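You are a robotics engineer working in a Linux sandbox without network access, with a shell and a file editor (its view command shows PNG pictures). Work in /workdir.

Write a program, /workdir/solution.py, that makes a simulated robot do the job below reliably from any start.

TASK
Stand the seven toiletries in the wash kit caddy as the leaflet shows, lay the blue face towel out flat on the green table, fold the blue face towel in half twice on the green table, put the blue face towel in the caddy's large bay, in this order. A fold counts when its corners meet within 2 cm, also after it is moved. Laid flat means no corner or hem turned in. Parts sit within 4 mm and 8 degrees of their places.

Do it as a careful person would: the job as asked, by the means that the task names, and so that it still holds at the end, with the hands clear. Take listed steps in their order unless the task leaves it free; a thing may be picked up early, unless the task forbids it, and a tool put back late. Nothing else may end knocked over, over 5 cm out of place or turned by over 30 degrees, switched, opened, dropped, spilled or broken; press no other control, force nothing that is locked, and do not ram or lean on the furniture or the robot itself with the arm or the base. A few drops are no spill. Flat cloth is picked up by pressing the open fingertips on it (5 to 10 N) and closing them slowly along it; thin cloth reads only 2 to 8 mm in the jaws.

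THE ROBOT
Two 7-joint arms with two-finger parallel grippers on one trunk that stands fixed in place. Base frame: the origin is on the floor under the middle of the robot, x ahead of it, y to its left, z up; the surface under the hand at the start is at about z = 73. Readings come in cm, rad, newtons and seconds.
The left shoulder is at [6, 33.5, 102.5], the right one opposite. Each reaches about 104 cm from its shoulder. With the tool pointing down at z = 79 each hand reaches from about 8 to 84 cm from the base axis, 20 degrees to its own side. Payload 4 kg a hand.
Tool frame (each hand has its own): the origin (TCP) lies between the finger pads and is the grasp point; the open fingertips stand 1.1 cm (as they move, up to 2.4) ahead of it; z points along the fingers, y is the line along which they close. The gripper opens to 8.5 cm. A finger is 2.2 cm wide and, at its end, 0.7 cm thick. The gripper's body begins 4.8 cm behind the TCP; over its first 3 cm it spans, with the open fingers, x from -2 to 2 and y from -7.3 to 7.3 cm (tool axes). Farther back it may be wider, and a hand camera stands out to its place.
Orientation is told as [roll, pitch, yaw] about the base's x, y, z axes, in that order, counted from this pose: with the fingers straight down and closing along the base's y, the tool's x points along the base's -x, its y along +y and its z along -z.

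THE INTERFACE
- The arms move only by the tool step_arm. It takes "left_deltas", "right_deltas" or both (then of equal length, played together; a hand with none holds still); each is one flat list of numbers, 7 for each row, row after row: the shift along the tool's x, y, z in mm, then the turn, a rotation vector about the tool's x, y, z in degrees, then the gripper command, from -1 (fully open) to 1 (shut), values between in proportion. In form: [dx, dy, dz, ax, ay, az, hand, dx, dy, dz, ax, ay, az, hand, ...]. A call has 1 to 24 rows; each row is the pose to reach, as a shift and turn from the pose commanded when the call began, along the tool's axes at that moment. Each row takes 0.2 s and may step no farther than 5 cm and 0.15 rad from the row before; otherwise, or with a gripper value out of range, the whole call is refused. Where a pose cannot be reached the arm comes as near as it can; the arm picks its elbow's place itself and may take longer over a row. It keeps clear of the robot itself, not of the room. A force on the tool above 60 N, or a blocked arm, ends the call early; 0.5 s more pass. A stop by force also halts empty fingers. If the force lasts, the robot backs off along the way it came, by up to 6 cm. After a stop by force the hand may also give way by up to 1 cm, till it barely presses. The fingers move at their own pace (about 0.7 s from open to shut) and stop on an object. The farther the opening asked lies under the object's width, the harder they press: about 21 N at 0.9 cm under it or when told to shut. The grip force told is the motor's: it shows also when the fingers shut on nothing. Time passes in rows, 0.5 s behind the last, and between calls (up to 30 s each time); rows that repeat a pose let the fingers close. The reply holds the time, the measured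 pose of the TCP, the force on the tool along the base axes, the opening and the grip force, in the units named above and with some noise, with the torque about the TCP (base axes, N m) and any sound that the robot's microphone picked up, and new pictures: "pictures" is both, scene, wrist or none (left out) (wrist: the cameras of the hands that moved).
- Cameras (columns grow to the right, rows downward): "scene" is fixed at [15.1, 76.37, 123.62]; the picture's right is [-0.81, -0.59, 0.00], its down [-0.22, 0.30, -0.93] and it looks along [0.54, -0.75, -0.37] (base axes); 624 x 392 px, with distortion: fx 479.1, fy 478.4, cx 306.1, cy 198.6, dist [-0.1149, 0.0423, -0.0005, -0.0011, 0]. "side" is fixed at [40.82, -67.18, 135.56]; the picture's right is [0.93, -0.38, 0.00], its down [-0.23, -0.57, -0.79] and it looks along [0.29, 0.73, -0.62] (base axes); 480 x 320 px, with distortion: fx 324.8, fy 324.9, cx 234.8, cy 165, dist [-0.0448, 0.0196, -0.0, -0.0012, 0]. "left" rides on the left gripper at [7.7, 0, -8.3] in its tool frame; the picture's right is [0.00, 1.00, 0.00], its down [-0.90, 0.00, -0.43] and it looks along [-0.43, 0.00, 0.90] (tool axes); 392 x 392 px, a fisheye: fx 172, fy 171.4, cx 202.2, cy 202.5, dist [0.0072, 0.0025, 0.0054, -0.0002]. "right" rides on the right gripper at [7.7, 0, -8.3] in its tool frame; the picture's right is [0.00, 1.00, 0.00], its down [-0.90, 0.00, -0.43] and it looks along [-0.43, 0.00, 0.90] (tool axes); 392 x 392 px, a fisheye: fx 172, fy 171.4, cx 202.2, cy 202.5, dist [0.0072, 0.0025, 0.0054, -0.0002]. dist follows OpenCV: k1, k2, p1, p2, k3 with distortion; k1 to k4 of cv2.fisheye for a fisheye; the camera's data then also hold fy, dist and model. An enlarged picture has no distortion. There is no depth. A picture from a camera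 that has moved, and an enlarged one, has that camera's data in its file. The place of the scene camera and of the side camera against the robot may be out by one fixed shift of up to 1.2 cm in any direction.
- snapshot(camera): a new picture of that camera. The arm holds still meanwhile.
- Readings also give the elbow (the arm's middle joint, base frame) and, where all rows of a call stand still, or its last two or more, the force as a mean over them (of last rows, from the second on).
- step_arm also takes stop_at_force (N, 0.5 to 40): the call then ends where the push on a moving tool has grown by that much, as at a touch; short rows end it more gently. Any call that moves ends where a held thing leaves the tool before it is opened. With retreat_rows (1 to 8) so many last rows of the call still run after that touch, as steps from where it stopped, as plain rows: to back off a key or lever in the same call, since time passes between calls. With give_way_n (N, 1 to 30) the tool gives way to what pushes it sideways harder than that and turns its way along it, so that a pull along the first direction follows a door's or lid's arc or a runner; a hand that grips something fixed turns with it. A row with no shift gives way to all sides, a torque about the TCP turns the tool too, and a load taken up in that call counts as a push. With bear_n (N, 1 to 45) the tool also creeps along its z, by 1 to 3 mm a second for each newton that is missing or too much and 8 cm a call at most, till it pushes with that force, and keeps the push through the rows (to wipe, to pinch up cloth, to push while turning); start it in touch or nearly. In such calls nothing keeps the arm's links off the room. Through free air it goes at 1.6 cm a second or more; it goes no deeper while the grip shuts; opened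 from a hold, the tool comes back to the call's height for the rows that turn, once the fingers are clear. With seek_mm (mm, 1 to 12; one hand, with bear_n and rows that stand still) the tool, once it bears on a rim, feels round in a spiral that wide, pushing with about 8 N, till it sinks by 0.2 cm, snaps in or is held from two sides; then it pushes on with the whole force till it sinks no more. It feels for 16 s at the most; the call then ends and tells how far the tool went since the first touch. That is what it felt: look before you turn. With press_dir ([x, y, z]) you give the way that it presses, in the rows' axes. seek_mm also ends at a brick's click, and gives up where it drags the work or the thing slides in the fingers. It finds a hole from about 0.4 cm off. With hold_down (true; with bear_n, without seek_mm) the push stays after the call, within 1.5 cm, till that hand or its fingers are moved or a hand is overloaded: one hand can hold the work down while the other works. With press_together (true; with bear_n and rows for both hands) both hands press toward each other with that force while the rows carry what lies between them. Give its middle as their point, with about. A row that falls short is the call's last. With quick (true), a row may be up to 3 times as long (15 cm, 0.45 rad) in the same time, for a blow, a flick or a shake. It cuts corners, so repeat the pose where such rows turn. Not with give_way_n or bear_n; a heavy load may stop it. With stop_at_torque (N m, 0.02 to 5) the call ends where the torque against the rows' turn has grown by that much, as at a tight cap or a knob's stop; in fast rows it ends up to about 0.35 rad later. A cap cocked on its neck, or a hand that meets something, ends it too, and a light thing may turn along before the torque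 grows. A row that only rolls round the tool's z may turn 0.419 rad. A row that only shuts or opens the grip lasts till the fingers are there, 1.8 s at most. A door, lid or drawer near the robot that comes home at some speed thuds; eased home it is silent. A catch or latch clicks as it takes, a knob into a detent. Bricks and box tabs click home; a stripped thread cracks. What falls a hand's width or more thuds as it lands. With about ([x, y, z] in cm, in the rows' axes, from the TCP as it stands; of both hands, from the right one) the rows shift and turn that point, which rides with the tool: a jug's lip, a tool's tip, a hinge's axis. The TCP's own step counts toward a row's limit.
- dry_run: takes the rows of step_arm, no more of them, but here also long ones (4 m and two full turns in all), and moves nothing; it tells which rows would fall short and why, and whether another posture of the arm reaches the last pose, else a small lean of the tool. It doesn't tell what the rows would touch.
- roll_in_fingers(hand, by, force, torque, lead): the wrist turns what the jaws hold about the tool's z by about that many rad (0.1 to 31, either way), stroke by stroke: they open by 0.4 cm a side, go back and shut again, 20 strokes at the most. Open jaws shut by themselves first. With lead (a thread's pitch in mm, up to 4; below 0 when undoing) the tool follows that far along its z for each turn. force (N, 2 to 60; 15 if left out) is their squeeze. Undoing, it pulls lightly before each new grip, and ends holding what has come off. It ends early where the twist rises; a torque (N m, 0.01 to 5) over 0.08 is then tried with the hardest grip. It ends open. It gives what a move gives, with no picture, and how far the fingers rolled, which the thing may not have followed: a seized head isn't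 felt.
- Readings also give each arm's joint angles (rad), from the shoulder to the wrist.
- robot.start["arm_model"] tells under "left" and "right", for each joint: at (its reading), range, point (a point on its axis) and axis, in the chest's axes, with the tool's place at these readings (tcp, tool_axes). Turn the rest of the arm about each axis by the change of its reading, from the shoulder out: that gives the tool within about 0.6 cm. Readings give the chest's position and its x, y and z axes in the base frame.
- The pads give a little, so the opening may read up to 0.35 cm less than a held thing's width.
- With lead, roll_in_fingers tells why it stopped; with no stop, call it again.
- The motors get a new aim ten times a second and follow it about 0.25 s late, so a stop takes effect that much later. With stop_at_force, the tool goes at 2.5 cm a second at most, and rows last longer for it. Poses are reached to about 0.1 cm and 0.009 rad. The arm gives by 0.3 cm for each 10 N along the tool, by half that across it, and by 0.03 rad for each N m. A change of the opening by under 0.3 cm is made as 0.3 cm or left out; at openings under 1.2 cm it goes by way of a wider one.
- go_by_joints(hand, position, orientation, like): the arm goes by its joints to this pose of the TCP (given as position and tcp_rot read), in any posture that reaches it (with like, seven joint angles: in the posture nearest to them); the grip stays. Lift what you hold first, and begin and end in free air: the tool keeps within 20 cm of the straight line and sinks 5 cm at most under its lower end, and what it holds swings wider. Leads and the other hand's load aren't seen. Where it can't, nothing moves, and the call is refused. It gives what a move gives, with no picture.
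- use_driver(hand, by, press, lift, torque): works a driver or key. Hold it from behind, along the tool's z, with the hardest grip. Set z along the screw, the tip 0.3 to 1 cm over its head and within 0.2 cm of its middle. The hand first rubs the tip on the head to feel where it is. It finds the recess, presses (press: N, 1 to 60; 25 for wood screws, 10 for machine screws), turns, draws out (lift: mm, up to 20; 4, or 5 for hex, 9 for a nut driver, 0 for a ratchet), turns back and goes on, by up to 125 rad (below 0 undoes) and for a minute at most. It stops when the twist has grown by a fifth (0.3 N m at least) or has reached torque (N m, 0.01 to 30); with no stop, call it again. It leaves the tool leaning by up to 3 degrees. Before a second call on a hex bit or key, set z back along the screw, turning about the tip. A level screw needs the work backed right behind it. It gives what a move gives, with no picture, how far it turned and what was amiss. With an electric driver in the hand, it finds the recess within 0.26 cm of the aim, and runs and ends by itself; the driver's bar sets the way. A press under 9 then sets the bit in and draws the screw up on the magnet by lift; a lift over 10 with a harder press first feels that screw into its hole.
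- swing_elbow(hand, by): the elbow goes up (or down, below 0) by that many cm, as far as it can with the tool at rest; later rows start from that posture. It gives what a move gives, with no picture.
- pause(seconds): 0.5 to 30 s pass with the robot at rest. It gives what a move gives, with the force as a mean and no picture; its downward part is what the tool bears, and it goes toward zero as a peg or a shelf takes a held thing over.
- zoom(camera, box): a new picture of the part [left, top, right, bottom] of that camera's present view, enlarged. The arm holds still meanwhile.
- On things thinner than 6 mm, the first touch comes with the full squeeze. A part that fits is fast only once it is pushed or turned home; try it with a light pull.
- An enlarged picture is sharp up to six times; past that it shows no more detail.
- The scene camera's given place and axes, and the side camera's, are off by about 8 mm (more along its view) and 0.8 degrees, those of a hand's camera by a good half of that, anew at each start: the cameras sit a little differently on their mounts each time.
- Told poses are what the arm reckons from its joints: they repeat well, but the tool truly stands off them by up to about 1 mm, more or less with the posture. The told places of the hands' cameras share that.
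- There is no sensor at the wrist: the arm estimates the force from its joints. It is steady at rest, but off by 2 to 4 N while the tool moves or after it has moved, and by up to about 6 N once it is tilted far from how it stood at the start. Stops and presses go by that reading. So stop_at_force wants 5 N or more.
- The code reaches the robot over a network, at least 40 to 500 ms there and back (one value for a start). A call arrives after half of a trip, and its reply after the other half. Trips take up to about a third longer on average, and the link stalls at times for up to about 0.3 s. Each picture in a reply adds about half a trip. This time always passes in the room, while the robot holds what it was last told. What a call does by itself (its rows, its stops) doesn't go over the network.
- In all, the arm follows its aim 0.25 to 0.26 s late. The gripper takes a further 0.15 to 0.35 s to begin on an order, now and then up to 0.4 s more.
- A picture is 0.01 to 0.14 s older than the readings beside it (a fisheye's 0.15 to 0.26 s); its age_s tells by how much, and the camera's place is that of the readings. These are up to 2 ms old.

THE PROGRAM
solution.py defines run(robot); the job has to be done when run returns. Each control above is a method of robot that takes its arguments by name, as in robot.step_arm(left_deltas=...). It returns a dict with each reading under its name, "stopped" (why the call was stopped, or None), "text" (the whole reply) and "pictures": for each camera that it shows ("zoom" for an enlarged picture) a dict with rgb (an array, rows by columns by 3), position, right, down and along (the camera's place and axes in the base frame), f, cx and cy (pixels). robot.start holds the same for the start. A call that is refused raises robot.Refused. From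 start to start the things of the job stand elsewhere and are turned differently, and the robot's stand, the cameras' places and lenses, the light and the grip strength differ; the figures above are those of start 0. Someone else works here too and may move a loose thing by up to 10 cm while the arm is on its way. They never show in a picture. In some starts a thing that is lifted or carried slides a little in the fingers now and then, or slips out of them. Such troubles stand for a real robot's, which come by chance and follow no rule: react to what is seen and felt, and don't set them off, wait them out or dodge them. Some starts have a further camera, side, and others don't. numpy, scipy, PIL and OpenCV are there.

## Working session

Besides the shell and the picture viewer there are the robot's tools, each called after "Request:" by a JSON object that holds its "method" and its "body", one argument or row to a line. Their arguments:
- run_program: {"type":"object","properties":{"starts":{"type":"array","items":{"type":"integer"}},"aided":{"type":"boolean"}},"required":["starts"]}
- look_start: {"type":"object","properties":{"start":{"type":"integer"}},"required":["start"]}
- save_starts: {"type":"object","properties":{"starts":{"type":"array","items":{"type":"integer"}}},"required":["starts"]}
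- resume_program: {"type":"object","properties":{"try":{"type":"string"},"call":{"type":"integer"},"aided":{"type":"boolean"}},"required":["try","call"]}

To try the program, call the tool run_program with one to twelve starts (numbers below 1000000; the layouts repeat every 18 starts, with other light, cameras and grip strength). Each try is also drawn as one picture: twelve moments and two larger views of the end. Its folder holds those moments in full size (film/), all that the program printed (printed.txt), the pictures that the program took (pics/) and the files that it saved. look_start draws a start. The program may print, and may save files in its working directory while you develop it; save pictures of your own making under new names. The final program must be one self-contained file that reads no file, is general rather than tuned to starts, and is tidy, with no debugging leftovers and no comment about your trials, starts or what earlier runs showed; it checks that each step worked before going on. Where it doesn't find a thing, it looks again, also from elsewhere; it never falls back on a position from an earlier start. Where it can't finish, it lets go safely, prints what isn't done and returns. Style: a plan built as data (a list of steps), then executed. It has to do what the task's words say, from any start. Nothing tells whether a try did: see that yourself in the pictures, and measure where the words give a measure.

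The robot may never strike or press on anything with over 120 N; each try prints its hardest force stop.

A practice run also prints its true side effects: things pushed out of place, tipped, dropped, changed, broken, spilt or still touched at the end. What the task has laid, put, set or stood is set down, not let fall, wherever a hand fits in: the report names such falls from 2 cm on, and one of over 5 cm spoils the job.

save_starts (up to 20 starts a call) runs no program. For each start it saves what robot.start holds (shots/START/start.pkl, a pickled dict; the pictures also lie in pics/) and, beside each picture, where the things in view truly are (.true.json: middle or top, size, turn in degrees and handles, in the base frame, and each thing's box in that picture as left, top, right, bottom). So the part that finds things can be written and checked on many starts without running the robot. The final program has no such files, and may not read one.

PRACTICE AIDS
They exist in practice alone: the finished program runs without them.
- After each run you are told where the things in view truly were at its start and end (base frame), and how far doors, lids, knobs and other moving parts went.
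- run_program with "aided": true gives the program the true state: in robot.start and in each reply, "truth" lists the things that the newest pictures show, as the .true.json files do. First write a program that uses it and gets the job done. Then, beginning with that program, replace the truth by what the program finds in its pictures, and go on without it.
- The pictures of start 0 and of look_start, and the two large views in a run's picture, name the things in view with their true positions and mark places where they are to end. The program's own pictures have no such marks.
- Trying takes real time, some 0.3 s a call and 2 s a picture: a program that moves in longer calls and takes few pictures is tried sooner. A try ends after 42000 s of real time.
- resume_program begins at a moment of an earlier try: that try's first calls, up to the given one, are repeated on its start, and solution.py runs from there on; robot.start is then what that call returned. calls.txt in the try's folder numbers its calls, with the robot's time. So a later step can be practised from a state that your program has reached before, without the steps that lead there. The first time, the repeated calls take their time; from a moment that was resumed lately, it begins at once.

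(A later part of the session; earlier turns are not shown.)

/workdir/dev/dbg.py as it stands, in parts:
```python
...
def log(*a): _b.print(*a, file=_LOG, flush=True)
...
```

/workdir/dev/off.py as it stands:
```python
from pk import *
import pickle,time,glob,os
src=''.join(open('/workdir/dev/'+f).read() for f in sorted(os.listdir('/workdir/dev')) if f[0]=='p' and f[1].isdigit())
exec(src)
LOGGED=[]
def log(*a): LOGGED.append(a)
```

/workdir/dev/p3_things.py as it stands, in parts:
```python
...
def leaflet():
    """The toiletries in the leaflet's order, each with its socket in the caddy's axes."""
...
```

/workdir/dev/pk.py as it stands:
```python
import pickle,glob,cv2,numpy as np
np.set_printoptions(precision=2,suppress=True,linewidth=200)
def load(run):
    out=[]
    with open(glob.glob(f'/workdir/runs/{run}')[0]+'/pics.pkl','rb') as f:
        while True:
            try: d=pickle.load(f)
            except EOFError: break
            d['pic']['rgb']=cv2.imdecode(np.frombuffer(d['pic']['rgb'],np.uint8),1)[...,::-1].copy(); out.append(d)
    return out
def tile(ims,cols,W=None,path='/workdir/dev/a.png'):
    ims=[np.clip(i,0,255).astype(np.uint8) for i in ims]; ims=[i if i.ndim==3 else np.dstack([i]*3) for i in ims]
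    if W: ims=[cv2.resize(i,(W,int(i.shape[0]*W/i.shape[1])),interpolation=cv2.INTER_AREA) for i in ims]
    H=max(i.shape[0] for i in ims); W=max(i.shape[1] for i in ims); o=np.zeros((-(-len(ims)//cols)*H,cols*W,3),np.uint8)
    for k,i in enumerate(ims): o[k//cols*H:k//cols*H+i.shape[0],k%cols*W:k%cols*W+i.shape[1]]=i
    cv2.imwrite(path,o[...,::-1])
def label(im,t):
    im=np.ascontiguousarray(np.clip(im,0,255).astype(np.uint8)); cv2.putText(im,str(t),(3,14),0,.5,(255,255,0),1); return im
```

Request:
{"method": "run_program", "body": {
  "starts": [0,6,7,9,15,3],
  "aided": true
}}

```text
start 0: the program ran to its end; ended at 361 s after 226 calls; force stops 0; side effects: wash toothpaste is still touched; picture: runs/008_start0/film.png
truly, at the start (base frame, cm): wash kit caddy middle [68.3, -17.0, 74.2], turned -90.0 degrees; shampoo bottle middle [42.0, -16.0, 77.4], turned -10.0 degrees; cologne bottle middle [73.1, -32.0, 77.4], turned 170.0 degrees; mouthwash bottle middle [41.9, -29.4, 76.9], turned -152.0 degrees; lotion bottle middle [61.0, -31.9, 77.0], turned 88.0 degrees; soap box middle [48.8, -13.9, 76.6], turned -121.0 degrees; toothpaste box middle [50.9, -31.6, 78.2], turned -32.0 degrees; talc box middle [51.5, 11.9, 76.8], turned 148.0 degrees; blue face towel middle [67.7, 12.7, 74.7], its own corners [[66.6, 15.3, 73.3], [58.6, 10.3, 76.1], [74.8, 0.6, 73.3], [75.7, 25.5, 73.6]], 44% lying open; green table top [74.7, 32.0, 73.0], turned -90.0 degrees; caddy's large bay top [73.1, -17.0, 73.4], turned -90.0 degrees; orange plug middle [49.6, -42.2, 73.5], turned 0.0 degrees; green plug middle [45.2, -42.1, 73.6], turned 0.0 degrees; red plug middle [54.2, -42.2, 73.5], turned 0.0 degrees; price block middle [46.2, 30.0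, 75.0], turned -90.0 degrees; blue plug middle [58.7, -53.6, 73.6], turned 0.0 degrees
truly, at the end (base frame, cm): wash kit caddy middle [68.3, -17.0, 74.2], turned -90.0 degrees; shampoo bottle middle [42.0, -16.0, 77.4], turned -10.0 degrees; cologne bottle middle [73.1, -32.0, 77.4], turned 170.0 degrees; mouthwash bottle middle [61.4, -19.3, 77.3], turned -180.0 degrees; lotion bottle middle [61.4, -23.7, 77.4], turned 89.0 degrees; soap box middle [52.3, -11.4, 75.7], turned -90.0 degrees; toothpaste box middle [51.0, -31.6, 78.2], turned -32.0 degrees; talc box middle [51.4, 11.8, 76.8], turned 148.0 degrees; blue face towel middle [67.7, 12.7, 74.7], its own corners [[66.6, 15.3, 73.3], [58.6, 10.3, 76.1], [74.8, 0.6, 73.3], [75.7, 25.5, 73.6]], 44% lying open; green table top [74.7, 32.0, 73.0], turned -90.0 degrees; caddy's large bay top [73.1, -17.0, 73.4], turned -90.0 degrees; orange plug middle [49.6, -42.2, 73.5], turned 0.0 degrees; red plug middle [54.2, -42.2, 73.5], turned 0.0 degrees; green plug middle [45.2, -42.1, 73.6], turned 0.0 degrees; blue plug middle [58.7, -53.6, 73.6], turned 0.0 degrees; red lead middle [54.2, -55.4, 73.3]
1 ['the shampoo bottle has moved', 'the shampoo bottle has moved', 'the cologne bottle has moved', 'the cologne bottle has moved', 'the caddy has moved', 'the lotion bottle was not found', 'the caddy has moved', 'the soap box was not found', 'the talc box has moved', 'the talc box has moved', 'the toothpaste box has moved', 'the toothpaste box has moved']

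start 6: the program ran to its end; ended at 333 s after 224 calls; force stops 0; side effects: none; picture: runs/008_start6/film.png
truly, at the start (base frame, cm): wash kit caddy middle [63.3, -32.0, 74.2], turned -90.0 degrees; shampoo bottle middle [44.3, -32.8, 77.4], turned -42.0 degrees; cologne bottle middle [39.4, -41.2, 77.4], turned 7.0 degrees; mouthwash bottle middle [71.7, -45.8, 76.9], turned 12.0 degrees; lotion bottle middle [45.2, -43.7, 77.0], turned -156.0 degrees; soap box middle [45.2, -11.3, 76.6], turned 144.0 degrees; toothpaste box middle [43.0, -17.0, 78.2], turned -163.0 degrees; talc box middle [43.0, -21.8, 76.8], turned 161.0 degrees; blue face towel middle [61.6, 0.7, 74.6], its own corners [[60.7, 2.2, 73.3], [52.3, -3.7, 75.3], [69.8, -10.9, 73.3], [69.3, 14.8, 73.5]], 45% lying open; green table top [69.7, 17.0, 73.0], turned -90.0 degrees; caddy's large bay top [68.1, -32.0, 73.4], turned -90.0 degrees; price block middle [41.2, 15.0, 75.0], turned -90.0 degrees; red plug middle [49.2, -57.2, 73.5], turned 0.0 degrees; orange plug middle [44.6, -57.2, 73.5], turned 0.0 degrees; green plug middle [40.2, -57.1, 73.6], turned 0.0 degrees; yellow t-shirt middle [56.9, 38.0, 75.2], its own corners (two of the hem, then the upper outer ends) [[51.8, 35.7, 73.3], [57.3, 38.6, 73.2], [60.1, 31.8, 73.1], [52.5, 49.5, 73.1]], the middle of its top edge [61.4, 41.5, 73.2], 22% lying open
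truly, at the end (base frame, cm): wash kit caddy middle [63.3, -32.0, 74.2], turned -90.0 degrees; shampoo bottle middle [56.3, -25.4, 77.8], turned -41.0 degrees; cologne bottle middle [56.3, -30.0, 77.8], turned -21.0 degrees; mouthwash bottle middle [56.3, -34.3, 77.3], turned 15.0 degrees; lotion bottle middle [56.3, -38.9, 77.4], turned -154.0 degrees; soap box middle [51.3, -26.3, 77.0], turned -90.0 degrees; toothpaste box middle [51.2, -32.5, 78.6], turned -90.0 degrees; talc box middle [51.2, -37.9, 77.2], turned -89.0 degrees; blue face towel middle [61.6, 0.7, 74.6], its own corners [[60.7, 2.2, 73.3], [52.3, -3.7, 75.3], [69.8, -10.9, 73.3], [69.3, 14.8, 73.5]], 45% lying open; green table top [69.7, 17.0, 73.0], turned -90.0 degrees; caddy's large bay top [68.1, -32.0, 73.4], turned -90.0 degrees; wash kit leaflet middle [89.5, -28.8, 86.3], turned -92.0 degrees; red plug middle [49.2, -57.2, 73.5], turned 0.0 degrees; orange plug middle [44.6, -57.2, 73.5], turned 0.0 degrees; red dish middle [42.9, 72.0, 73.7], turned -90.0 degrees; green plug middle [40.2, -57.1, 73.6], turned 0.0 degrees
7 []

start 7: the program ran to its end; ended at 611 s after 299 calls; force stops 0; side effects: none; picture: runs/008_start7/film.png
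truly, at the start (base frame, cm): wash kit caddy middle [53.3, -22.0, 74.2], turned -90.0 degrees; shampoo bottle middle [49.2, -36.3, 77.4], turned -49.0 degrees; cologne bottle middle [32.7, -12.3, 77.4], turned 33.0 degrees; mouthwash bottle middle [27.9, -31.3, 76.9], turned 169.0 degrees; lotion bottle middle [35.6, -37.4, 77.0], turned -63.0 degrees; soap box middle [34.1, -29.9, 76.6], turned -82.0 degrees; toothpaste box middle [33.5, -18.9, 78.2], turned 113.0 degrees; talc box middle [33.1, 7.1, 76.8], turned 122.0 degrees; blue face towel middle [45.9, 9.2, 74.7], its own corners [[44.8, 10.5, 73.4], [36.7, 3.6, 75.1], [54.8, -1.8, 73.3], [52.9, 23.4, 73.5]], 44% lying open; green table top [59.7, 27.0, 73.0], turned -90.0 degrees; caddy's large bay top [58.1, -22.0, 73.4], turned -90.0 degrees; red plug middle [39.2, -47.2, 73.5], turned 0.0 degrees; orange plug middle [34.6, -47.2, 73.5], turned 0.0 degrees; blue plug middle [43.7, -58.5, 73.6], turned 0.0 degrees; green plug middle [30.2, -47.1, 73.6], turned 0.0 degrees; price block middle [31.2, 25.0, 75.0], turned -90.0 degrees
truly, at the end (base frame, cm): wash kit caddy middle [53.3, -22.0, 74.2], turned -90.0 degrees; shampoo bottle middle [49.2, -36.3, 77.4], turned -49.0 degrees; cologne bottle middle [46.4, -19.9, 77.8], turned 35.0 degrees; mouthwash bottle middle [27.9, -31.3, 76.9], turned 169.0 degrees; lotion bottle middle [46.4, -28.8, 77.4], turned -60.0 degrees; soap box middle [41.2, -16.4, 77.0], turned 90.0 degrees; toothpaste box middle [41.3, -22.7, 78.6], turned 90.0 degrees; talc box middle [41.3, -28.1, 77.2], turned 90.0 degrees; blue face towel middle [45.9, 9.2, 74.7], its own corners [[44.8, 10.5, 73.4], [36.7, 3.6, 75.1], [54.8, -1.8, 73.3], [52.9, 23.4, 73.5]], 44% lying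 open; green table top [59.7, 27.0, 73.0], turned -90.0 degrees; caddy's large bay top [58.1, -22.0, 73.4], turned -90.0 degrees; blue plug middle [43.7, -58.5, 73.6], turned 0.0 degrees; red plug middle [39.2, -47.2, 73.5], turned 0.0 degrees; red lead middle [39.2, -60.4, 73.3]; orange plug middle [34.6, -47.2, 73.5], turned 0.0 degrees; green plug middle [30.2, -47.1, 73.6], turned 0.0 degrees
2 ['the shampoo bottle has moved', 'the shampoo bottle has moved', 'the cologne bottle has moved', 'the fingers did not get round the mouthw', 'the fingers did not get round the mouthw', 'the caddy has moved', 'the lotion bottle was not found', 'the caddy has moved', 'a hand did not reach its place', 'the caddy has moved', 'the toothpaste box was not found']

start 9: the program ran to its end; ended at 415 s after 279 calls; force stops 0; side effects: none; picture: runs/008_start9/film.png
truly, at the start (base frame, cm): wash kit caddy middle [59.0, -15.4, 74.2], turned -87.0 degrees; shampoo bottle middle [37.7, -7.4, 77.4], turned 155.0 degrees; cologne bottle middle [42.7, -34.1, 77.4], turned 90.0 degrees; mouthwash bottle middle [72.5, -31.2, 76.9], turned -121.0 degrees; lotion bottle middle [30.2, -11.2, 77.0], turned -123.0 degrees; soap box middle [37.9, 8.8, 76.6], turned -172.0 degrees; toothpaste box middle [38.2, -15.6, 78.2], turned -158.0 degrees; talc box middle [36.6, -25.3, 76.8], turned 96.0 degrees; blue face towel middle [57.4, 18.4, 74.9], its own corners [[56.3, 20.0, 73.3], [48.0, 13.5, 74.6], [66.3, 7.0, 73.3], [65.1, 30.9, 73.4]], 40% lying open; green table top [64.7, 32.0, 73.0], turned -90.0 degrees; caddy's large bay top [63.8, -15.2, 73.4], turned -87.0 degrees; price block middle [36.2, 30.0, 75.0], turned -90.0 degrees; red plug middle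 [44.2, -42.2, 73.5], turned 0.0 degrees; orange plug middle [39.6, -42.2, 73.5], turned 0.0 degrees; green plug middle [35.2, -42.1, 73.6], turned 0.0 degrees; yellow t-shirt middle [51.9, 53.0, 75.2], its own corners (two of the hem, then the upper outer ends) [[46.9, 50.7, 73.3], [52.3, 53.6, 73.2], [55.1, 46.8, 73.1], [47.5, 64.5, 73.1]], the middle of its top edge [56.4, 56.5, 73.2], 22% lying open
truly, at the end (base frame, cm): wash kit caddy middle [59.0, -15.3, 74.2], turned -87.0 degrees; shampoo bottle middle [51.8, -9.0, 77.8], turned 167.0 degrees; cologne bottle middle [52.0, -13.6, 77.8], turned 86.0 degrees; mouthwash bottle middle [52.2, -17.9, 77.3], turned -123.0 degrees; lotion bottle middle [30.2, -11.2, 77.0], turned -123.0 degrees; soap box middle [46.5, -10.4, 77.0], turned -87.0 degrees; toothpaste box middle [46.8, -16.5, 78.6], turned -87.0 degrees; talc box middle [47.2, -22.0, 77.2], turned 92.0 degrees; blue face towel middle [57.4, 18.4, 74.9], its own corners [[56.3, 20.0, 73.3], [48.0, 13.5, 74.6], [66.3, 7.0, 73.3], [65.1, 30.9, 73.4]], 40% lying open; green table top [64.7, 32.0, 73.0], turned -90.0 degrees; caddy's large bay top [63.8, -15.1, 73.4], turned -87.0 degrees; yellow t-shirt middle [51.9, 53.0, 75.2], its own corners (two of the hem, then the upper outer ends) [[46.9, 50.7, 73.3], [52.3, 53.6, 73.2], [55.1, 46.8, 73.1], [47.5, 64.5, 73.1]], the middle of its top edge [56.4, 56.5, 73.2], 22% lying open; red plug middle [44.2, -42.2, 73.5], turned 0.0 degrees; price block middle [36.2, 30.0, 75.0], turned -90.0 degrees; wash kit leaflet middle [87.4, -6.5, 86.3], turned -90.0 degrees; orange plug middle [39.6, -42.2, 73.5], turned 0.0 degrees
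5 ['the lotion bottle has moved', 'the lotion bottle has moved', 'the caddy has moved', 'the talc box was not found']

start 15: the program ran to its end; ended at 426 s after 276 calls; force stops 0; side effects: none; picture: runs/008_start15/film.png
truly, at the start (base frame, cm): wash kit caddy middle [63.6, -19.8, 74.2], turned -90.0 degrees; shampoo bottle middle [44.2, -37.2, 77.4], turned 152.0 degrees; cologne bottle middle [53.1, -33.8, 77.4], turned -17.0 degrees; mouthwash bottle middle [58.9, -34.1, 76.9], turned -23.0 degrees; lotion bottle middle [69.9, -34.0, 77.0], turned -171.0 degrees; soap box middle [44.1, -8.4, 76.6], turned -68.0 degrees; toothpaste box middle [43.3, 5.6, 78.2], turned 28.0 degrees; talc box middle [43.9, -0.5, 76.8], turned 169.0 degrees; blue face towel middle [60.7, 12.1, 74.8], its own corners [[59.9, 13.9, 73.3], [51.7, 7.4, 75.4], [69.7, 1.1, 73.3], [66.8, 26.3, 73.6]], 44% lying open; green table top [69.7, 27.0, 73.0], turned -90.0 degrees; caddy's large bay top [68.4, -19.8, 73.4], turned -90.0 degrees; price block middle [41.2, 25.0, 75.0], turned -90.0 degrees; red plug middle [49.2, -47.2, 73.5], turned 0.0 degrees; orange plug middle [44.6, -47.2, 73.5], turned 0.0 degrees; green plug middle [40.2, -47.1, 73.6], turned 0.0 degrees; yellow t-shirt middle [56.9, 48.0, 75.2], its own corners (two of the hem, then the upper outer ends) [[51.9, 45.6, 73.3], [57.3, 48.6, 73.2], [60.1, 41.8, 73.1], [52.5, 59.5, 73.1]], the middle of its top edge [61.4, 51.5, 73.2], 22% lying open
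truly, at the end (base frame, cm): wash kit caddy middle [63.5, -19.9, 74.2], turned -90.0 degrees; shampoo bottle middle [56.6, -13.3, 77.8], turned 169.0 degrees; cologne bottle middle [56.5, -17.9, 77.8], turned -82.0 degrees; mouthwash bottle middle [56.5, -22.4, 77.3], turned -18.0 degrees; lotion bottle middle [69.9, -34.0, 77.0], turned -171.0 degrees; soap box middle [51.3, -14.4, 77.0], turned -89.0 degrees; toothpaste box middle [51.4, -20.7, 78.6], turned 90.0 degrees; talc box middle [51.5, -26.0, 77.2], turned -90.0 degrees; blue face towel middle [60.7, 12.1, 74.8], its own corners [[59.9, 13.9, 73.3], [51.7, 7.4, 75.4], [69.7, 1.1, 73.3], [66.8, 26.3, 73.6]], 44% lying open; green table top [69.7, 27.0, 73.0], turned -90.0 degrees; caddy's large bay top [68.3, -19.9, 73.4], turned -90.0 degrees; wash kit leaflet middle [91.6, -13.0, 86.3], turned -92.0 degrees; yellow t-shirt middle [56.9, 48.0, 75.2], its own corners (two of the hem, then the upper outer ends) [[51.9, 45.6, 73.3], [57.3, 48.6, 73.2], [60.1, 41.8, 73.1], [52.5, 59.5, 73.1]], the middle of its top edge [61.4, 51.5, 73.2], 22% lying open; price block middle [41.2, 25.0, 75.0], turned -90.0 degrees; red dish middle [42.9, 82.0, 73.7], turned -90.0 degrees
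4 ['the lotion bottle has moved', 'the lotion bottle has moved', 'stopped in row 6 (right hand): the held ', 'the talc box was not found', 'the caddy has moved', 'the toothpaste box was not found']

start 3: the program ran to its end; ended at 456 s after 251 calls; force stops 0; side effects: none; picture: runs/008_start3/film.png
truly, at the start (base frame, cm): wash kit caddy middle [58.4, -29.1, 74.2], turned -93.0 degrees; shampoo bottle middle [68.4, -43.4, 77.4], turned -44.0 degrees; cologne bottle middle [44.8, -13.1, 77.4], turned 26.0 degrees; mouthwash bottle middle [38.1, -22.8, 76.9], turned -10.0 degrees; lotion bottle middle [32.4, -44.2, 77.0], turned -16.0 degrees; soap box middle [33.1, -13.0, 76.6], turned 93.0 degrees; toothpaste box middle [34.6, -36.3, 78.2], turned -118.0 degrees; talc box middle [40.7, 2.2, 76.8], turned -25.0 degrees; blue face towel middle [59.9, 7.0, 74.7], its own corners [[59.0, 8.7, 73.3], [49.3, 3.5, 74.7], [66.5, -6.6, 73.3], [70.2, 18.6, 73.5]], 46% lying open; green table top [64.7, 22.0, 73.0], turned -90.0 degrees; caddy's large bay top [63.2, -29.4, 73.4], turned -93.0 degrees; red plug middle [44.2, -52.2, 73.5], turned 0.0 degrees; orange plug middle [39.6, -52.2, 73.5], turned 0.0 degrees; green plug middle [35.2, -52.1, 73.6], turned 0.0 degrees; price block middle [36.2, 20.0, 75.0], turned -90.0 degrees; blue plug middle [48.7, -63.6, 73.6], turned 0.0 degrees
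truly, at the end (base frame, cm): wash kit caddy middle [58.4, -29.1, 74.2], turned -93.0 degrees; shampoo bottle middle [52.1, -22.1, 77.8], turned -44.0 degrees; cologne bottle middle [51.7, -26.6, 77.8], turned 25.0 degrees; mouthwash bottle middle [51.4, -31.1, 77.3], turned -11.0 degrees; lotion bottle middle [32.4, -44.2, 77.0], turned -16.0 degrees; soap box middle [46.8, -22.8, 77.0], turned 86.0 degrees; toothpaste box middle [46.4, -29.0, 78.6], turned -94.0 degrees; talc box middle [46.0, -34.4, 77.2], turned 87.0 degrees; blue face towel middle [59.9, 7.0, 74.7], its own corners [[59.0, 8.7, 73.3], [49.3, 3.5, 74.7], [66.5, -6.6, 73.3], [70.2, 18.6, 73.5]], 46% lying open; green table top [64.7, 22.0, 73.0], turned -90.0 degrees; caddy's large bay top [63.2, -29.4, 73.4], turned -93.0 degrees; wash kit leaflet middle [86.8, -20.3, 86.3], turned -94.0 degrees; yellow t-shirt middle [51.9, 43.0, 75.2], its own corners (two of the hem, then the upper outer ends) [[46.9, 40.7, 73.3], [52.3, 43.6, 73.2], [55.1, 36.8, 73.1], [47.5, 54.5, 73.1]], the middle of its top edge [56.4, 46.5, 73.2], 22% lying open; red dish middle [37.9, 77.0, 73.7], turned -90.0 degrees; folded yellow t-shirt middle [56.2, 76.9, 78.2], turned -90.0 degrees; price block middle [36.2, 20.0, 75.0], turned -90.0 degrees
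5 ['there is no room to take the mouthwash b', 'the lotion bottle has moved', 'the lotion bottle has moved', 'the caddy has moved', 'the toothpaste box was not found']
```

```bash
cd /workdir; cat > dev/lg.sh <<'E'
#!/bin/bash
# lg.sh run from to [width]: compact log
awk -v a=$2 -v b=$3 '/^#/{n=substr($1,2)+0} n>=a&&n<=b' runs/$1*/log.txt | sed -E 's/ q\[[^]]*\]//g; s/ +/ /g; s/\[ /[/g; s/np.float64//g; s/array//g; s/<stand_in_caddy//' | cut -c1-${4:-170}
E
chmod +x dev/lg.sh; dev/lg.sh 008_start0 1 42; echo; grep -h -B3 TROUBLE runs/008_start{0,7,9,15,3}/log.txt | sed -E 's/ q\[[^]]*\]//g; s/ +/ /g; s/\[ /[/g' | grep -v -E "^--|zoom" | cut -c1-150 | grep -v -E "step|peaks" | head -70
```

```text
#1 4s go_b swing<park L[34.95 52.02 102.98][0 0 52] F[2 -3 0] w8.53 g0
#2 7s step go<view_from<find_caddy R[54.1 -28.54 107.6 ][0 0 -58] F[0 2 0] w8.53 g0
#3 7s zoom look<view_from<find_caddy
spot [68.5 -16.5 0.02] 0.7062260508537292
#4 9s step go<view_from<find_caddy R[52.03 -8.49 106.81][0 0 -92] F[0 0 -1] w8.53 g0
#5 9s zoom look<view_from<find_caddy
#6 12s step go<view_from<find_caddy R[52.18 -38.66 106.89][0 0 -91] F[1 1 -1] w8.53 g0
#7 12s zoom look<view_from<find_caddy
#8 15s step go<view_from<find_caddy R[51.96 -18.55 102.87][0 0 -166] F[0 1 -1] w8.53 g0
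#9 15s zoom look<view_from<find_caddy
#10 18s step go<view_from<find_caddy R[56.31 -9.78 95.94][0 0 114] F[0 1 -1] w8.53 g0
#11 18s zoom look<view_from<find_caddy
calib [68.41 -16.98 -0. -0.75 -0.1 0.84] [-0.01 0.88 0.33] 0.8098958333333334
#12 29s go_b swing<go<view_from<survey<find_toiletries<locate<stand_in_ca R[53.92 -38.74 105.53][0 0 -90] F[0 2 0] w8.53 g0
#13 30s step go<view_from<survey<find_toiletries<locate R[54.03 -38.66 105.53][0 0 -90] F[0 3 -1] w8.53 g0
#14 30s zoom look<view_from<survey<find_toiletries<locate
#15 32s step go<view_from<survey<find_toiletries<locate R[49.28 -20.7 105.54][0 0 -90] F[-1 0 0] w8.53 g0
#16 32s zoom look<view_from<survey<find_toiletries<locate
#17 34s step go<view_from<survey<find_toiletries<locate R[51.34 -0.72 105.58][0 0 -90] F[0 2 0] w8.53 g0
#18 34s zoom look<view_from<survey<find_toiletries<locate
peaks shampoo bottle [(([42.16, -15.98]), 0.3311495857990302), (([90.16, -8.23]), 0.029914811042185428), (([46.91, -38.73]), 0.01511524515805562)]
peaks cologne bottle [(([72.91, -31.73]), 0.2599268293983163), (([90.16, 5.02]), 0.09520131385215751), (([85.91, 6.52]), 0.028797675975928735)]
peaks mouthwash bottle [(([42.16, -28.98]), 0.23784756751184286), (([60.66, 8.02]), 0.00887372325255701), (([71.41, 8.02]), 0.006110281832028083)]
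peaks lotion bottle [(([60.91, -31.73]), 0.26043211516914805), (([86.16, -18.23]), 0.004159553719341253), (([89.16, -12.98]), 0.004136292297626942)]
peaks soap box [(([48.91, -13.23]), 0.752632133503517), (([88.66, 4.77]), 0.21894536706521173), (([87.66, -8.98]), 0.2078768629256009)]
peaks talc box [(([51.91, 12.02]), 0.6418512281139863), (([41.66, -29.23]), 0.4860317168734729), (([41.66, -15.73]), 0.4340838557950743)]
peaks toothpaste box [(([50.91, -31.23]), 0.2728648902461312), (([85.66, 1.02]), 0.06638030335099486), (([50.41, -26.73]), 0.06315854345175)]
#19 46s go_b swing<go<view_from<look_down_on<<genexpr><locate<stand_in_ca R[42.12 -8.22 95.06][0 0 91] F[0 1 -2] w8.53 g0
#20 47s step go<view_from<look_down_on<<genexpr><locate R[42.09 -8.28 92.21][0 0 91] F[1 2 -1] w8.53 g0
#21 47s zoom look<view_from<look_down_on<<genexpr><locate
fit_standing shampoo bottle [42.33 -15.91 -0. ] [1. 1. 0.37]
grip shampoo bottle ((1.3315560474415031), ([42.33, -15.91, 79.1 , 0. , 0. , -5.26]), (2.8), (-4.715578638505141), (2.003515497545906))
#22 50s step pick R[42.37 -15.91 85.1 ][0 0 58] F[-1 2 0] w3.82 g0
#23 50s zoom look<pick
fit_standing shampoo bottle [42.44 -16.19 0. ] [0.78 1. 0.38]
TROUBLE the shampoo bottle has moved
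#24 50s zoom look
#25 51s step grip R[42.37 -15.93 85.05][0 0 58] F[-2 2 0] w4.68 g0
#26 52s step rise<go<view_from<survey<find_toiletries<locate<stand_in_cad R[42.41 -15.92 93.07][0 0 58] F[0 0 -1] w4.68 g0
#27 53s step rise<go<view_from<survey<find_toiletries<locate<stand_in_cad R[42.43 -15.93 95. ][0 0 58] F[1 2 0] w4.68 g0
#28 66s go_b swing<go<view_from<survey<find_toiletries<locate<stand_in_ca R[53.95 -38.7 105.51][0 0 -90] F[0 1 0] w4.68 g0
#29 67s step go<view_from<survey<find_toiletries<locate R[53.95 -38.7 105.51][0 0 -90] F[0 1 0] w4.68 g0
#30 67s zoom look<view_from<survey<find_toiletries<locate
#31 68s step go<view_from<survey<find_toiletries<locate R[49.33 -20.66 105.57][0 0 -90] F[1 3 -1] w4.68 g0
#32 68s zoom look<view_from<survey<find_toiletries<locate
#33 70s step go<view_from<survey<find_toiletries<locate R[51.5 -0.8 105.63][0 0 -90] F[1 2 -2] w4.68 g0
#34 70s zoom look<view_from<survey<find_toiletries<locate
peaks shampoo bottle [(([42.16, -15.98]), 0.3221762500151872), (([90.16, -8.23]), 0.031785784580477455), (([46.66, -38.73]), 0.014575801483696959)]
peaks cologne bottle [(([72.66, -31.73]), 0.21594251940486095), (([90.16, 4.52]), 0.09584240299061894), (([85.91, 6.02]), 0.02973833416276359)]
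peaks mouthwash bottle [(([42.16, -28.98]), 0.23239259132380835), (([60.66, 7.77]), 0.006384359547332089), (([64.91, 9.27]), 0.005148175593188147)]
peaks lotion bottle [(([60.66, -31.73]), 0.24648593802901655), (([47.16, -38.73]), 0.006999962963417561), (([90.16, -13.73]), 0.0059344914817441126)]
peaks soap box [(([48.91, -13.23]), 0.7546134693265043), (([88.66, 4.52]), 0.2215016252447628), (([87.66, -8.98]), 0.20894169055349088)]
peaks talc box [(([51.66, 12.02]), 0.6559340421367907), (([41.66, -29.23]), 0.4939964073836893), (([85.91, -19.23]), 0.4436188115599823)]
peaks toothpaste box [(([50.91, -31.23]), 0.28212476485004895), (([50.41, -26.73]), 0.06746427036298551), (([85.41, 0.77]), 0.06111464202827336)]
#35 83s go_b swing<go<view_from<look_down_on<<genexpr><locate<stand_in_ca R[42.12 -8.27 94.97][0 0 91] F[0 2 0] w4.68 g0
#36 83s step go<view_from<look_down_on<<genexpr><locate R[42.06 -8.16 92.34][0 0 91] F[1 2 0] w4.68 g0
#37 83s zoom look<view_from<look_down_on<<genexpr><locate
fit_standing shampoo bottle [42.33 -15.91 -0. ] [1. 1. 0.36]
grip shampoo bottle ((1.3315560474415031), ([42.33, -15.91, 79.1 , 0. , 0. , -5.26]), (2.8), (-4.715578638505141), (2.0081838080002354))
#38 86s step pick R[42.4 -16.03 85.05][0 0 58] F[0 1 1] w3.85 g0
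#39 86s zoom look<pick
fit_standing shampoo bottle [42.45 -16.23 0. ] [0.78 1. 0.39]
TROUBLE the shampoo bottle has moved
#40 86s zoom look
#41 88s step grip R[42.4 -16.02 85.06][0 0 58] F[0 1 1] w4.64 g0
#42 89s step rise<go<view_from<look_down_on<<genexpr><locate<stand_in_cad R[42.41 -16. 92.38][0 0 58] F[1 1 -1] w4.64 g0

fit_standing shampoo bottle [42.44 -16.19 0. ] [0.78 1. 0.38]
TROUBLE the shampoo bottle has moved
fit_standing shampoo bottle [42.45 -16.23 0. ] [0.78 1. 0.39]
TROUBLE the shampoo bottle has moved
fit_standing cologne bottle [73.68 -32.63 0. ] [0.41 1. 0.45]
TROUBLE the cologne bottle has moved
fit_standing cologne bottle [73.51 -32.77 -0. ] [0.38 1. 0.47]
TROUBLE the cologne bottle has moved
fit_held lotion bottle [-0.83 -0.27 0.8 ] [2.51 4.75 -0. ] 0.56
held [-0.45 -0.48 6. ] [-0.01 0. 5.22]
caddy [-0.01 -0.09 -0.01] 0.43
TROUBLE the caddy has moved
TROUBLE the lotion bottle was not found
fit_held soap box [-0.44 -0.59 0.2 ] [-1.07 1.11 0.29] 0.88
held [-0.3 -0.51 4.79] [0.06 0. 4.59]
caddy [0.14 0.21 0.05] 0.21
TROUBLE the caddy has moved
fit_standing soap box [53.97 -11.39 1.57] [0.44 1. 1. ]
TROUBLE the soap box was not found
fit_standing talc box [51.09 12.11 2.56] [0.94 1. 1. ]
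TROUBLE the talc box has moved
fit_standing talc box [50.91 11.92 2.57] [1. 1. 1.]
TROUBLE the talc box has moved
fit_standing toothpaste box [50.46 -31.37 2.57] [1. 0.99 1. ]
TROUBLE the toothpaste box has moved
fit_standing toothpaste box [50.39 -31.3 2.57] [1. 0.99 1. ]
TROUBLE the toothpaste box has moved
fit_standing shampoo bottle [49.27 -37.04 -0. ] [0.44 1. 0.51]
TROUBLE the shampoo bottle has moved
fit_standing shampoo bottle [49.26 -37.04 -0. ] [0.53 1. 0.52]
TROUBLE the shampoo bottle has moved
fit_standing cologne bottle [32.76 -13.02 -0. ] [0.5 1. 0.65]
TROUBLE the cologne bottle has moved
fit_standing mouthwash bottle [28.04 -31.38 0. ] [0.94 1. 0.49]
TROUBLE the fingers did not get round the mouthwash bottle (None)
fit_standing mouthwash bottle [27.99 -31.39 0. ] [0.97 1. 0.48]
TROUBLE the fingers did not get round the mouthwash bottle (None)
fit_held lotion bottle [-0.61 -0.02 0.42] [-1.28 -0.9 0.03] 0.65
held [-0.7 0.09 5.69] [-0.01 0. 5.27]
caddy [0.01 0.03 0. ] 0.44
TROUBLE the caddy has moved
TROUBLE the lotion bottle was not found
fit_held talc box [-0.17 -0.08 0.17] [-0.67 1.16 -0.53] 0.86
held [-0.08 -0.03 5.07] [0. 0. 4.9]
caddy [-0.02 0.04 0. ] 0.42
TROUBLE the caddy has moved
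fit_standing talc box [32.24 23.05 3.14] [0.38 0.5 1. ]
TROUBLE a hand did not reach its place
fit_held toothpaste box [-0.35 -0.11 0.16] [-0.65 0.01 -0.24] 0.88
held [-0.36 -0.04 7.98] [-0.01 0. 7.82]
caddy [0.01 -0. -0. ] 0.43
TROUBLE the caddy has moved
fit_standing toothpaste box [37.66 -47.51 3.03] [0.25 0.24 1. ]
TROUBLE the toothpaste box was not found
fit_standing lotion bottle [30.33 -11.91 -0. ] [0.62 1. 0.74]
TROUBLE the lotion bottle has moved
fit_standing lotion bottle [30.36 -11.85 -0. ] [0.66 1. 0.71]
TROUBLE the lotion bottle has moved
fit_held talc box [-0.37 -0.02 0.35] [0.93 2.31 0.79] 0.73
held [-0.19 -0.09 5.33] [0. 0. 4.98]
caddy [-0.01 0.01 -0. ] 0.43
TROUBLE the caddy has moved
fit_standing talc box [29.58 -12.01 0.9 ] [0.19 0.49 1. ]
TROUBLE the talc box was not found
fit_standing lotion bottle [69.8 -34.73 -0. ] [0.56 1. 0.64]
TROUBLE the lotion bottle has moved
fit_standing lotion bottle [69.82 -34.71 -0. ] [0.59 1. 0.68]
TROUBLE the lotion bottle has moved
TROUBLE stopped in row 6 (right hand): the held thing left the tool; the commanded pose is now the measured one
fit_standing talc box [51.17 -11.75 0. ] [0.53 0.65 1. ]
```

```bash
cd /workdir; grep -B4 "did not get round" runs/008_start7/log.txt | head -5 | cut -c1-220; grep -n -B12 -A8 "left the tool" runs/008_start15/log.txt | sed -E 's/ q\[[^]]*\]//g; s/ +/ /g; s/\[ /[/g' | cut -c1-190 | head -22;  grep -h -E "^(entered|down|calib)" runs/008_start{6,9}/log.txt | sed -E 's/ +/ /g' | paste - - -
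cd dev; cat > t8.py <<'E'
from off import *
T={t.name:t for t in leaflet()}; ims=[]
for s in (6,9):
    P=[d for d in load(f'008_start{s}') if 'insert' in d['by']]
    for k in (0,2,3,10,16,18,22,26)[:6 if s==6 else 6] if s==6 else (2,6,14,17,21,22):
        d=P[k]; ims.append(label(d['pic']['rgb'],f"{s} {d['n']}"))
tile(ims,4)
E
python3 t8.py
```

```text
#92 211s step pick<stand_in_caddy R[ 28.06 -31.33  84.  ][ 0  0 44] F[-1  0  0] w4.35 g0 q[ 0.   0.2 -0.1  2.5  0.   0.4 -2.5]
#93 211s zoom look<pick<stand_in_caddy
fit_standing mouthwash bottle [ 28.04 -31.38   0.  ] [0.94 1.   0.49]
#94 215s step pick<stand_in_caddy R[ 28.29 -31.3   79.73][ 0  1 44] F[0 0 2] w4.35 g0 q[-0.2  0.4 -0.4  2.5  0.6  0.3 -3.1]
TROUBLE the fingers did not get round the mouthwash bottle (None)
257-fit_standing talc box [43.81 -0.42 2.95] [1. 1. 1.]
258-grip talc box (np.float64(1.1360974978778209), array([43.81, -0.42, 78.9 , 0. , 0. , -1.77]), np.float64(3.8), np.float64(0.0038151750732628776), np.float64(1.8999999999999915))
259-#168 257s step pick<stand_in_caddy R[43.81 -0.43 83.83][0 0 -101] F[0 -1 -1] w4.93 g0
260-#169 257s zoom look<pick<stand_in_caddy
261-fit_standing talc box [43.92 -0.51 2.94] [1. 1. 1.]
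262-#170 260s step pick<stand_in_caddy R[43.8 -0.45 78.84][0 0 -101] F[-1 -1 0] w4.93 g0
263-#171 262s step grip<pick<stand_in_caddy R[43.81 -0.45 78.88][0 0 -101] F[-1 -1 0] w3.71 g25
264-#172 262s zoom look<look<insert<stand_in_caddy
265-fit_held talc box [-0.68 0.03 0.38] [-2.49 -2.96 -2.01] 0.68
266-held [-0.88 0.23 6.25] [0.03 0. 5.88]
267-#173 264s step insert<stand_in_caddy R[43.83 -0.44 90.56][0 0 -101] F[1 0 -2] w3.71 g25
268-#174 267s step insert<stand_in_caddy R[51.42 -25.9 90.57][0 0 0] F[-1 -1 -1] w3.71 g25
269:#175 270s step insert<stand_in_caddy R[51.49 -25.98 83.32][0 0 0] F[-1 -2 0] w3.23 g0 STOP stopped in row 6 (right hand): the held thing left the tool; the commanded pose is now the
270:TROUBLE stopped in row 6 (right hand): the held thing left the tool; the commanded pose is now the measured one
271-#176 270s zoom look
272-#177 271s step grip R[51.49 -25.97 83.32][0 0 0] F[0 -1 -1] w4.03 g0
273-#178 273s step rise<go<view_from<survey<find_toiletries<locate<stand_in_cad R[51.44 -25.97 93.06][0 0 0] F[-1 -3 -2] w4.03 g0
274-#179 276s step go<view_from<survey<find_toiletries<locate<stand_in_caddy R[49.52 -41.48 105.51][0 0 -90] F[0 1 -3] w4.03 g0
275-#180 276s zoom look<view_from<survey<find_toiletries<locate<stand_in_caddy
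276-#181 278s step go<view_from<survey<find_toiletries<locate<stand_in_caddy R[44.3 -23.6 105.54][0 0 -90] F[0 -1 0] w4.03 g0
277-#182 278s zoom look<view_from<survey<find_toiletries<locate<stand_in_caddy
278-#183 280s step go<view_from<survey<find_toiletries<locate<stand_in_caddy R[46.43 -3.46 105.48][0 0 -90] F[0 -1 -1] w4.03 g0
calib [ 63.3 -31.97 -0. -0.02 -0.39 0.76] [-0.31 -0.43 0.74] 0.9440069991251093	entered [-0.08 -0.03 -0.53] [ 0.7 -0.4 -0.6]	down [-0.03 -0.03 -2.01] [-1.6 -0.5 1.4]
entered [ 0.02 -0.04 -0.62] [-0.5 -0.9 -1.2]	down [ 0.04 -0.04 -2.01] [-0.7 0.2 0.9]	entered [-0.06 0.01 -0.62] [-0.2 -1. -0.2]
down [-0.03 0.03 -2. ] [-1.1 -1.4 -0.4]	entered [-0.01 -0.03 -0.57] [ 1.1 -0.2 -0.5]	down [-0.03 0.02 -1.99] [ 0.2 -0.8 0.1]
entered [ 0.06 0.01 -0.5 ] [-1.2 -1.7 0.1]	down [ 0.02 0.01 -2.01] [-1. -0.3 0.9]	entered [ 0. -0.02 -0.62] [-1.2 -0.4 -1.4]
down [ 0. -0. -2.] [-1.5 -0.3 0.6]	entered [-0.01 0.06 -0.7 ] [-1.4 -0.8 -0.5]	down [-0. 0.09 -2.01] [-0.6 -1.4 0.8]
calib [ 58.9 -15.48 0.05 0.04 -0.12 -0.39] [-0.31 0.28 0.26] 0.9503916449086162	entered [ 0.06 0.02 -0.62] [-0.6 -0.6 -0.4]	down [ 0.02 0.01 -1.99] [-1.3 -0.6 0.9]
entered [ 0.01 -0.06 -0.63] [-0.2 -0.3 0.8]	down [-0.01 -0.09 -1.98] [-1.4 0.3 1.3]	entered [ 0.01 -0.08 -0.63] [-0.8 -2.5 1. ]
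down [-0. -0.02 -1.99] [-1.2 -1.1 1.2]	entered [-0.03 0.05 -0.65] [-0.9 0.7 -0.5]	down [-0.07 -0.04 -1.97] [-1.6 1.2 -0.1]
entered [-0.01 -0.03 -0.67] [-0.8 0.2 -0.6]	down [ 0.02 0.07 -1.99] [-1. 0.1 -0.4]	
```

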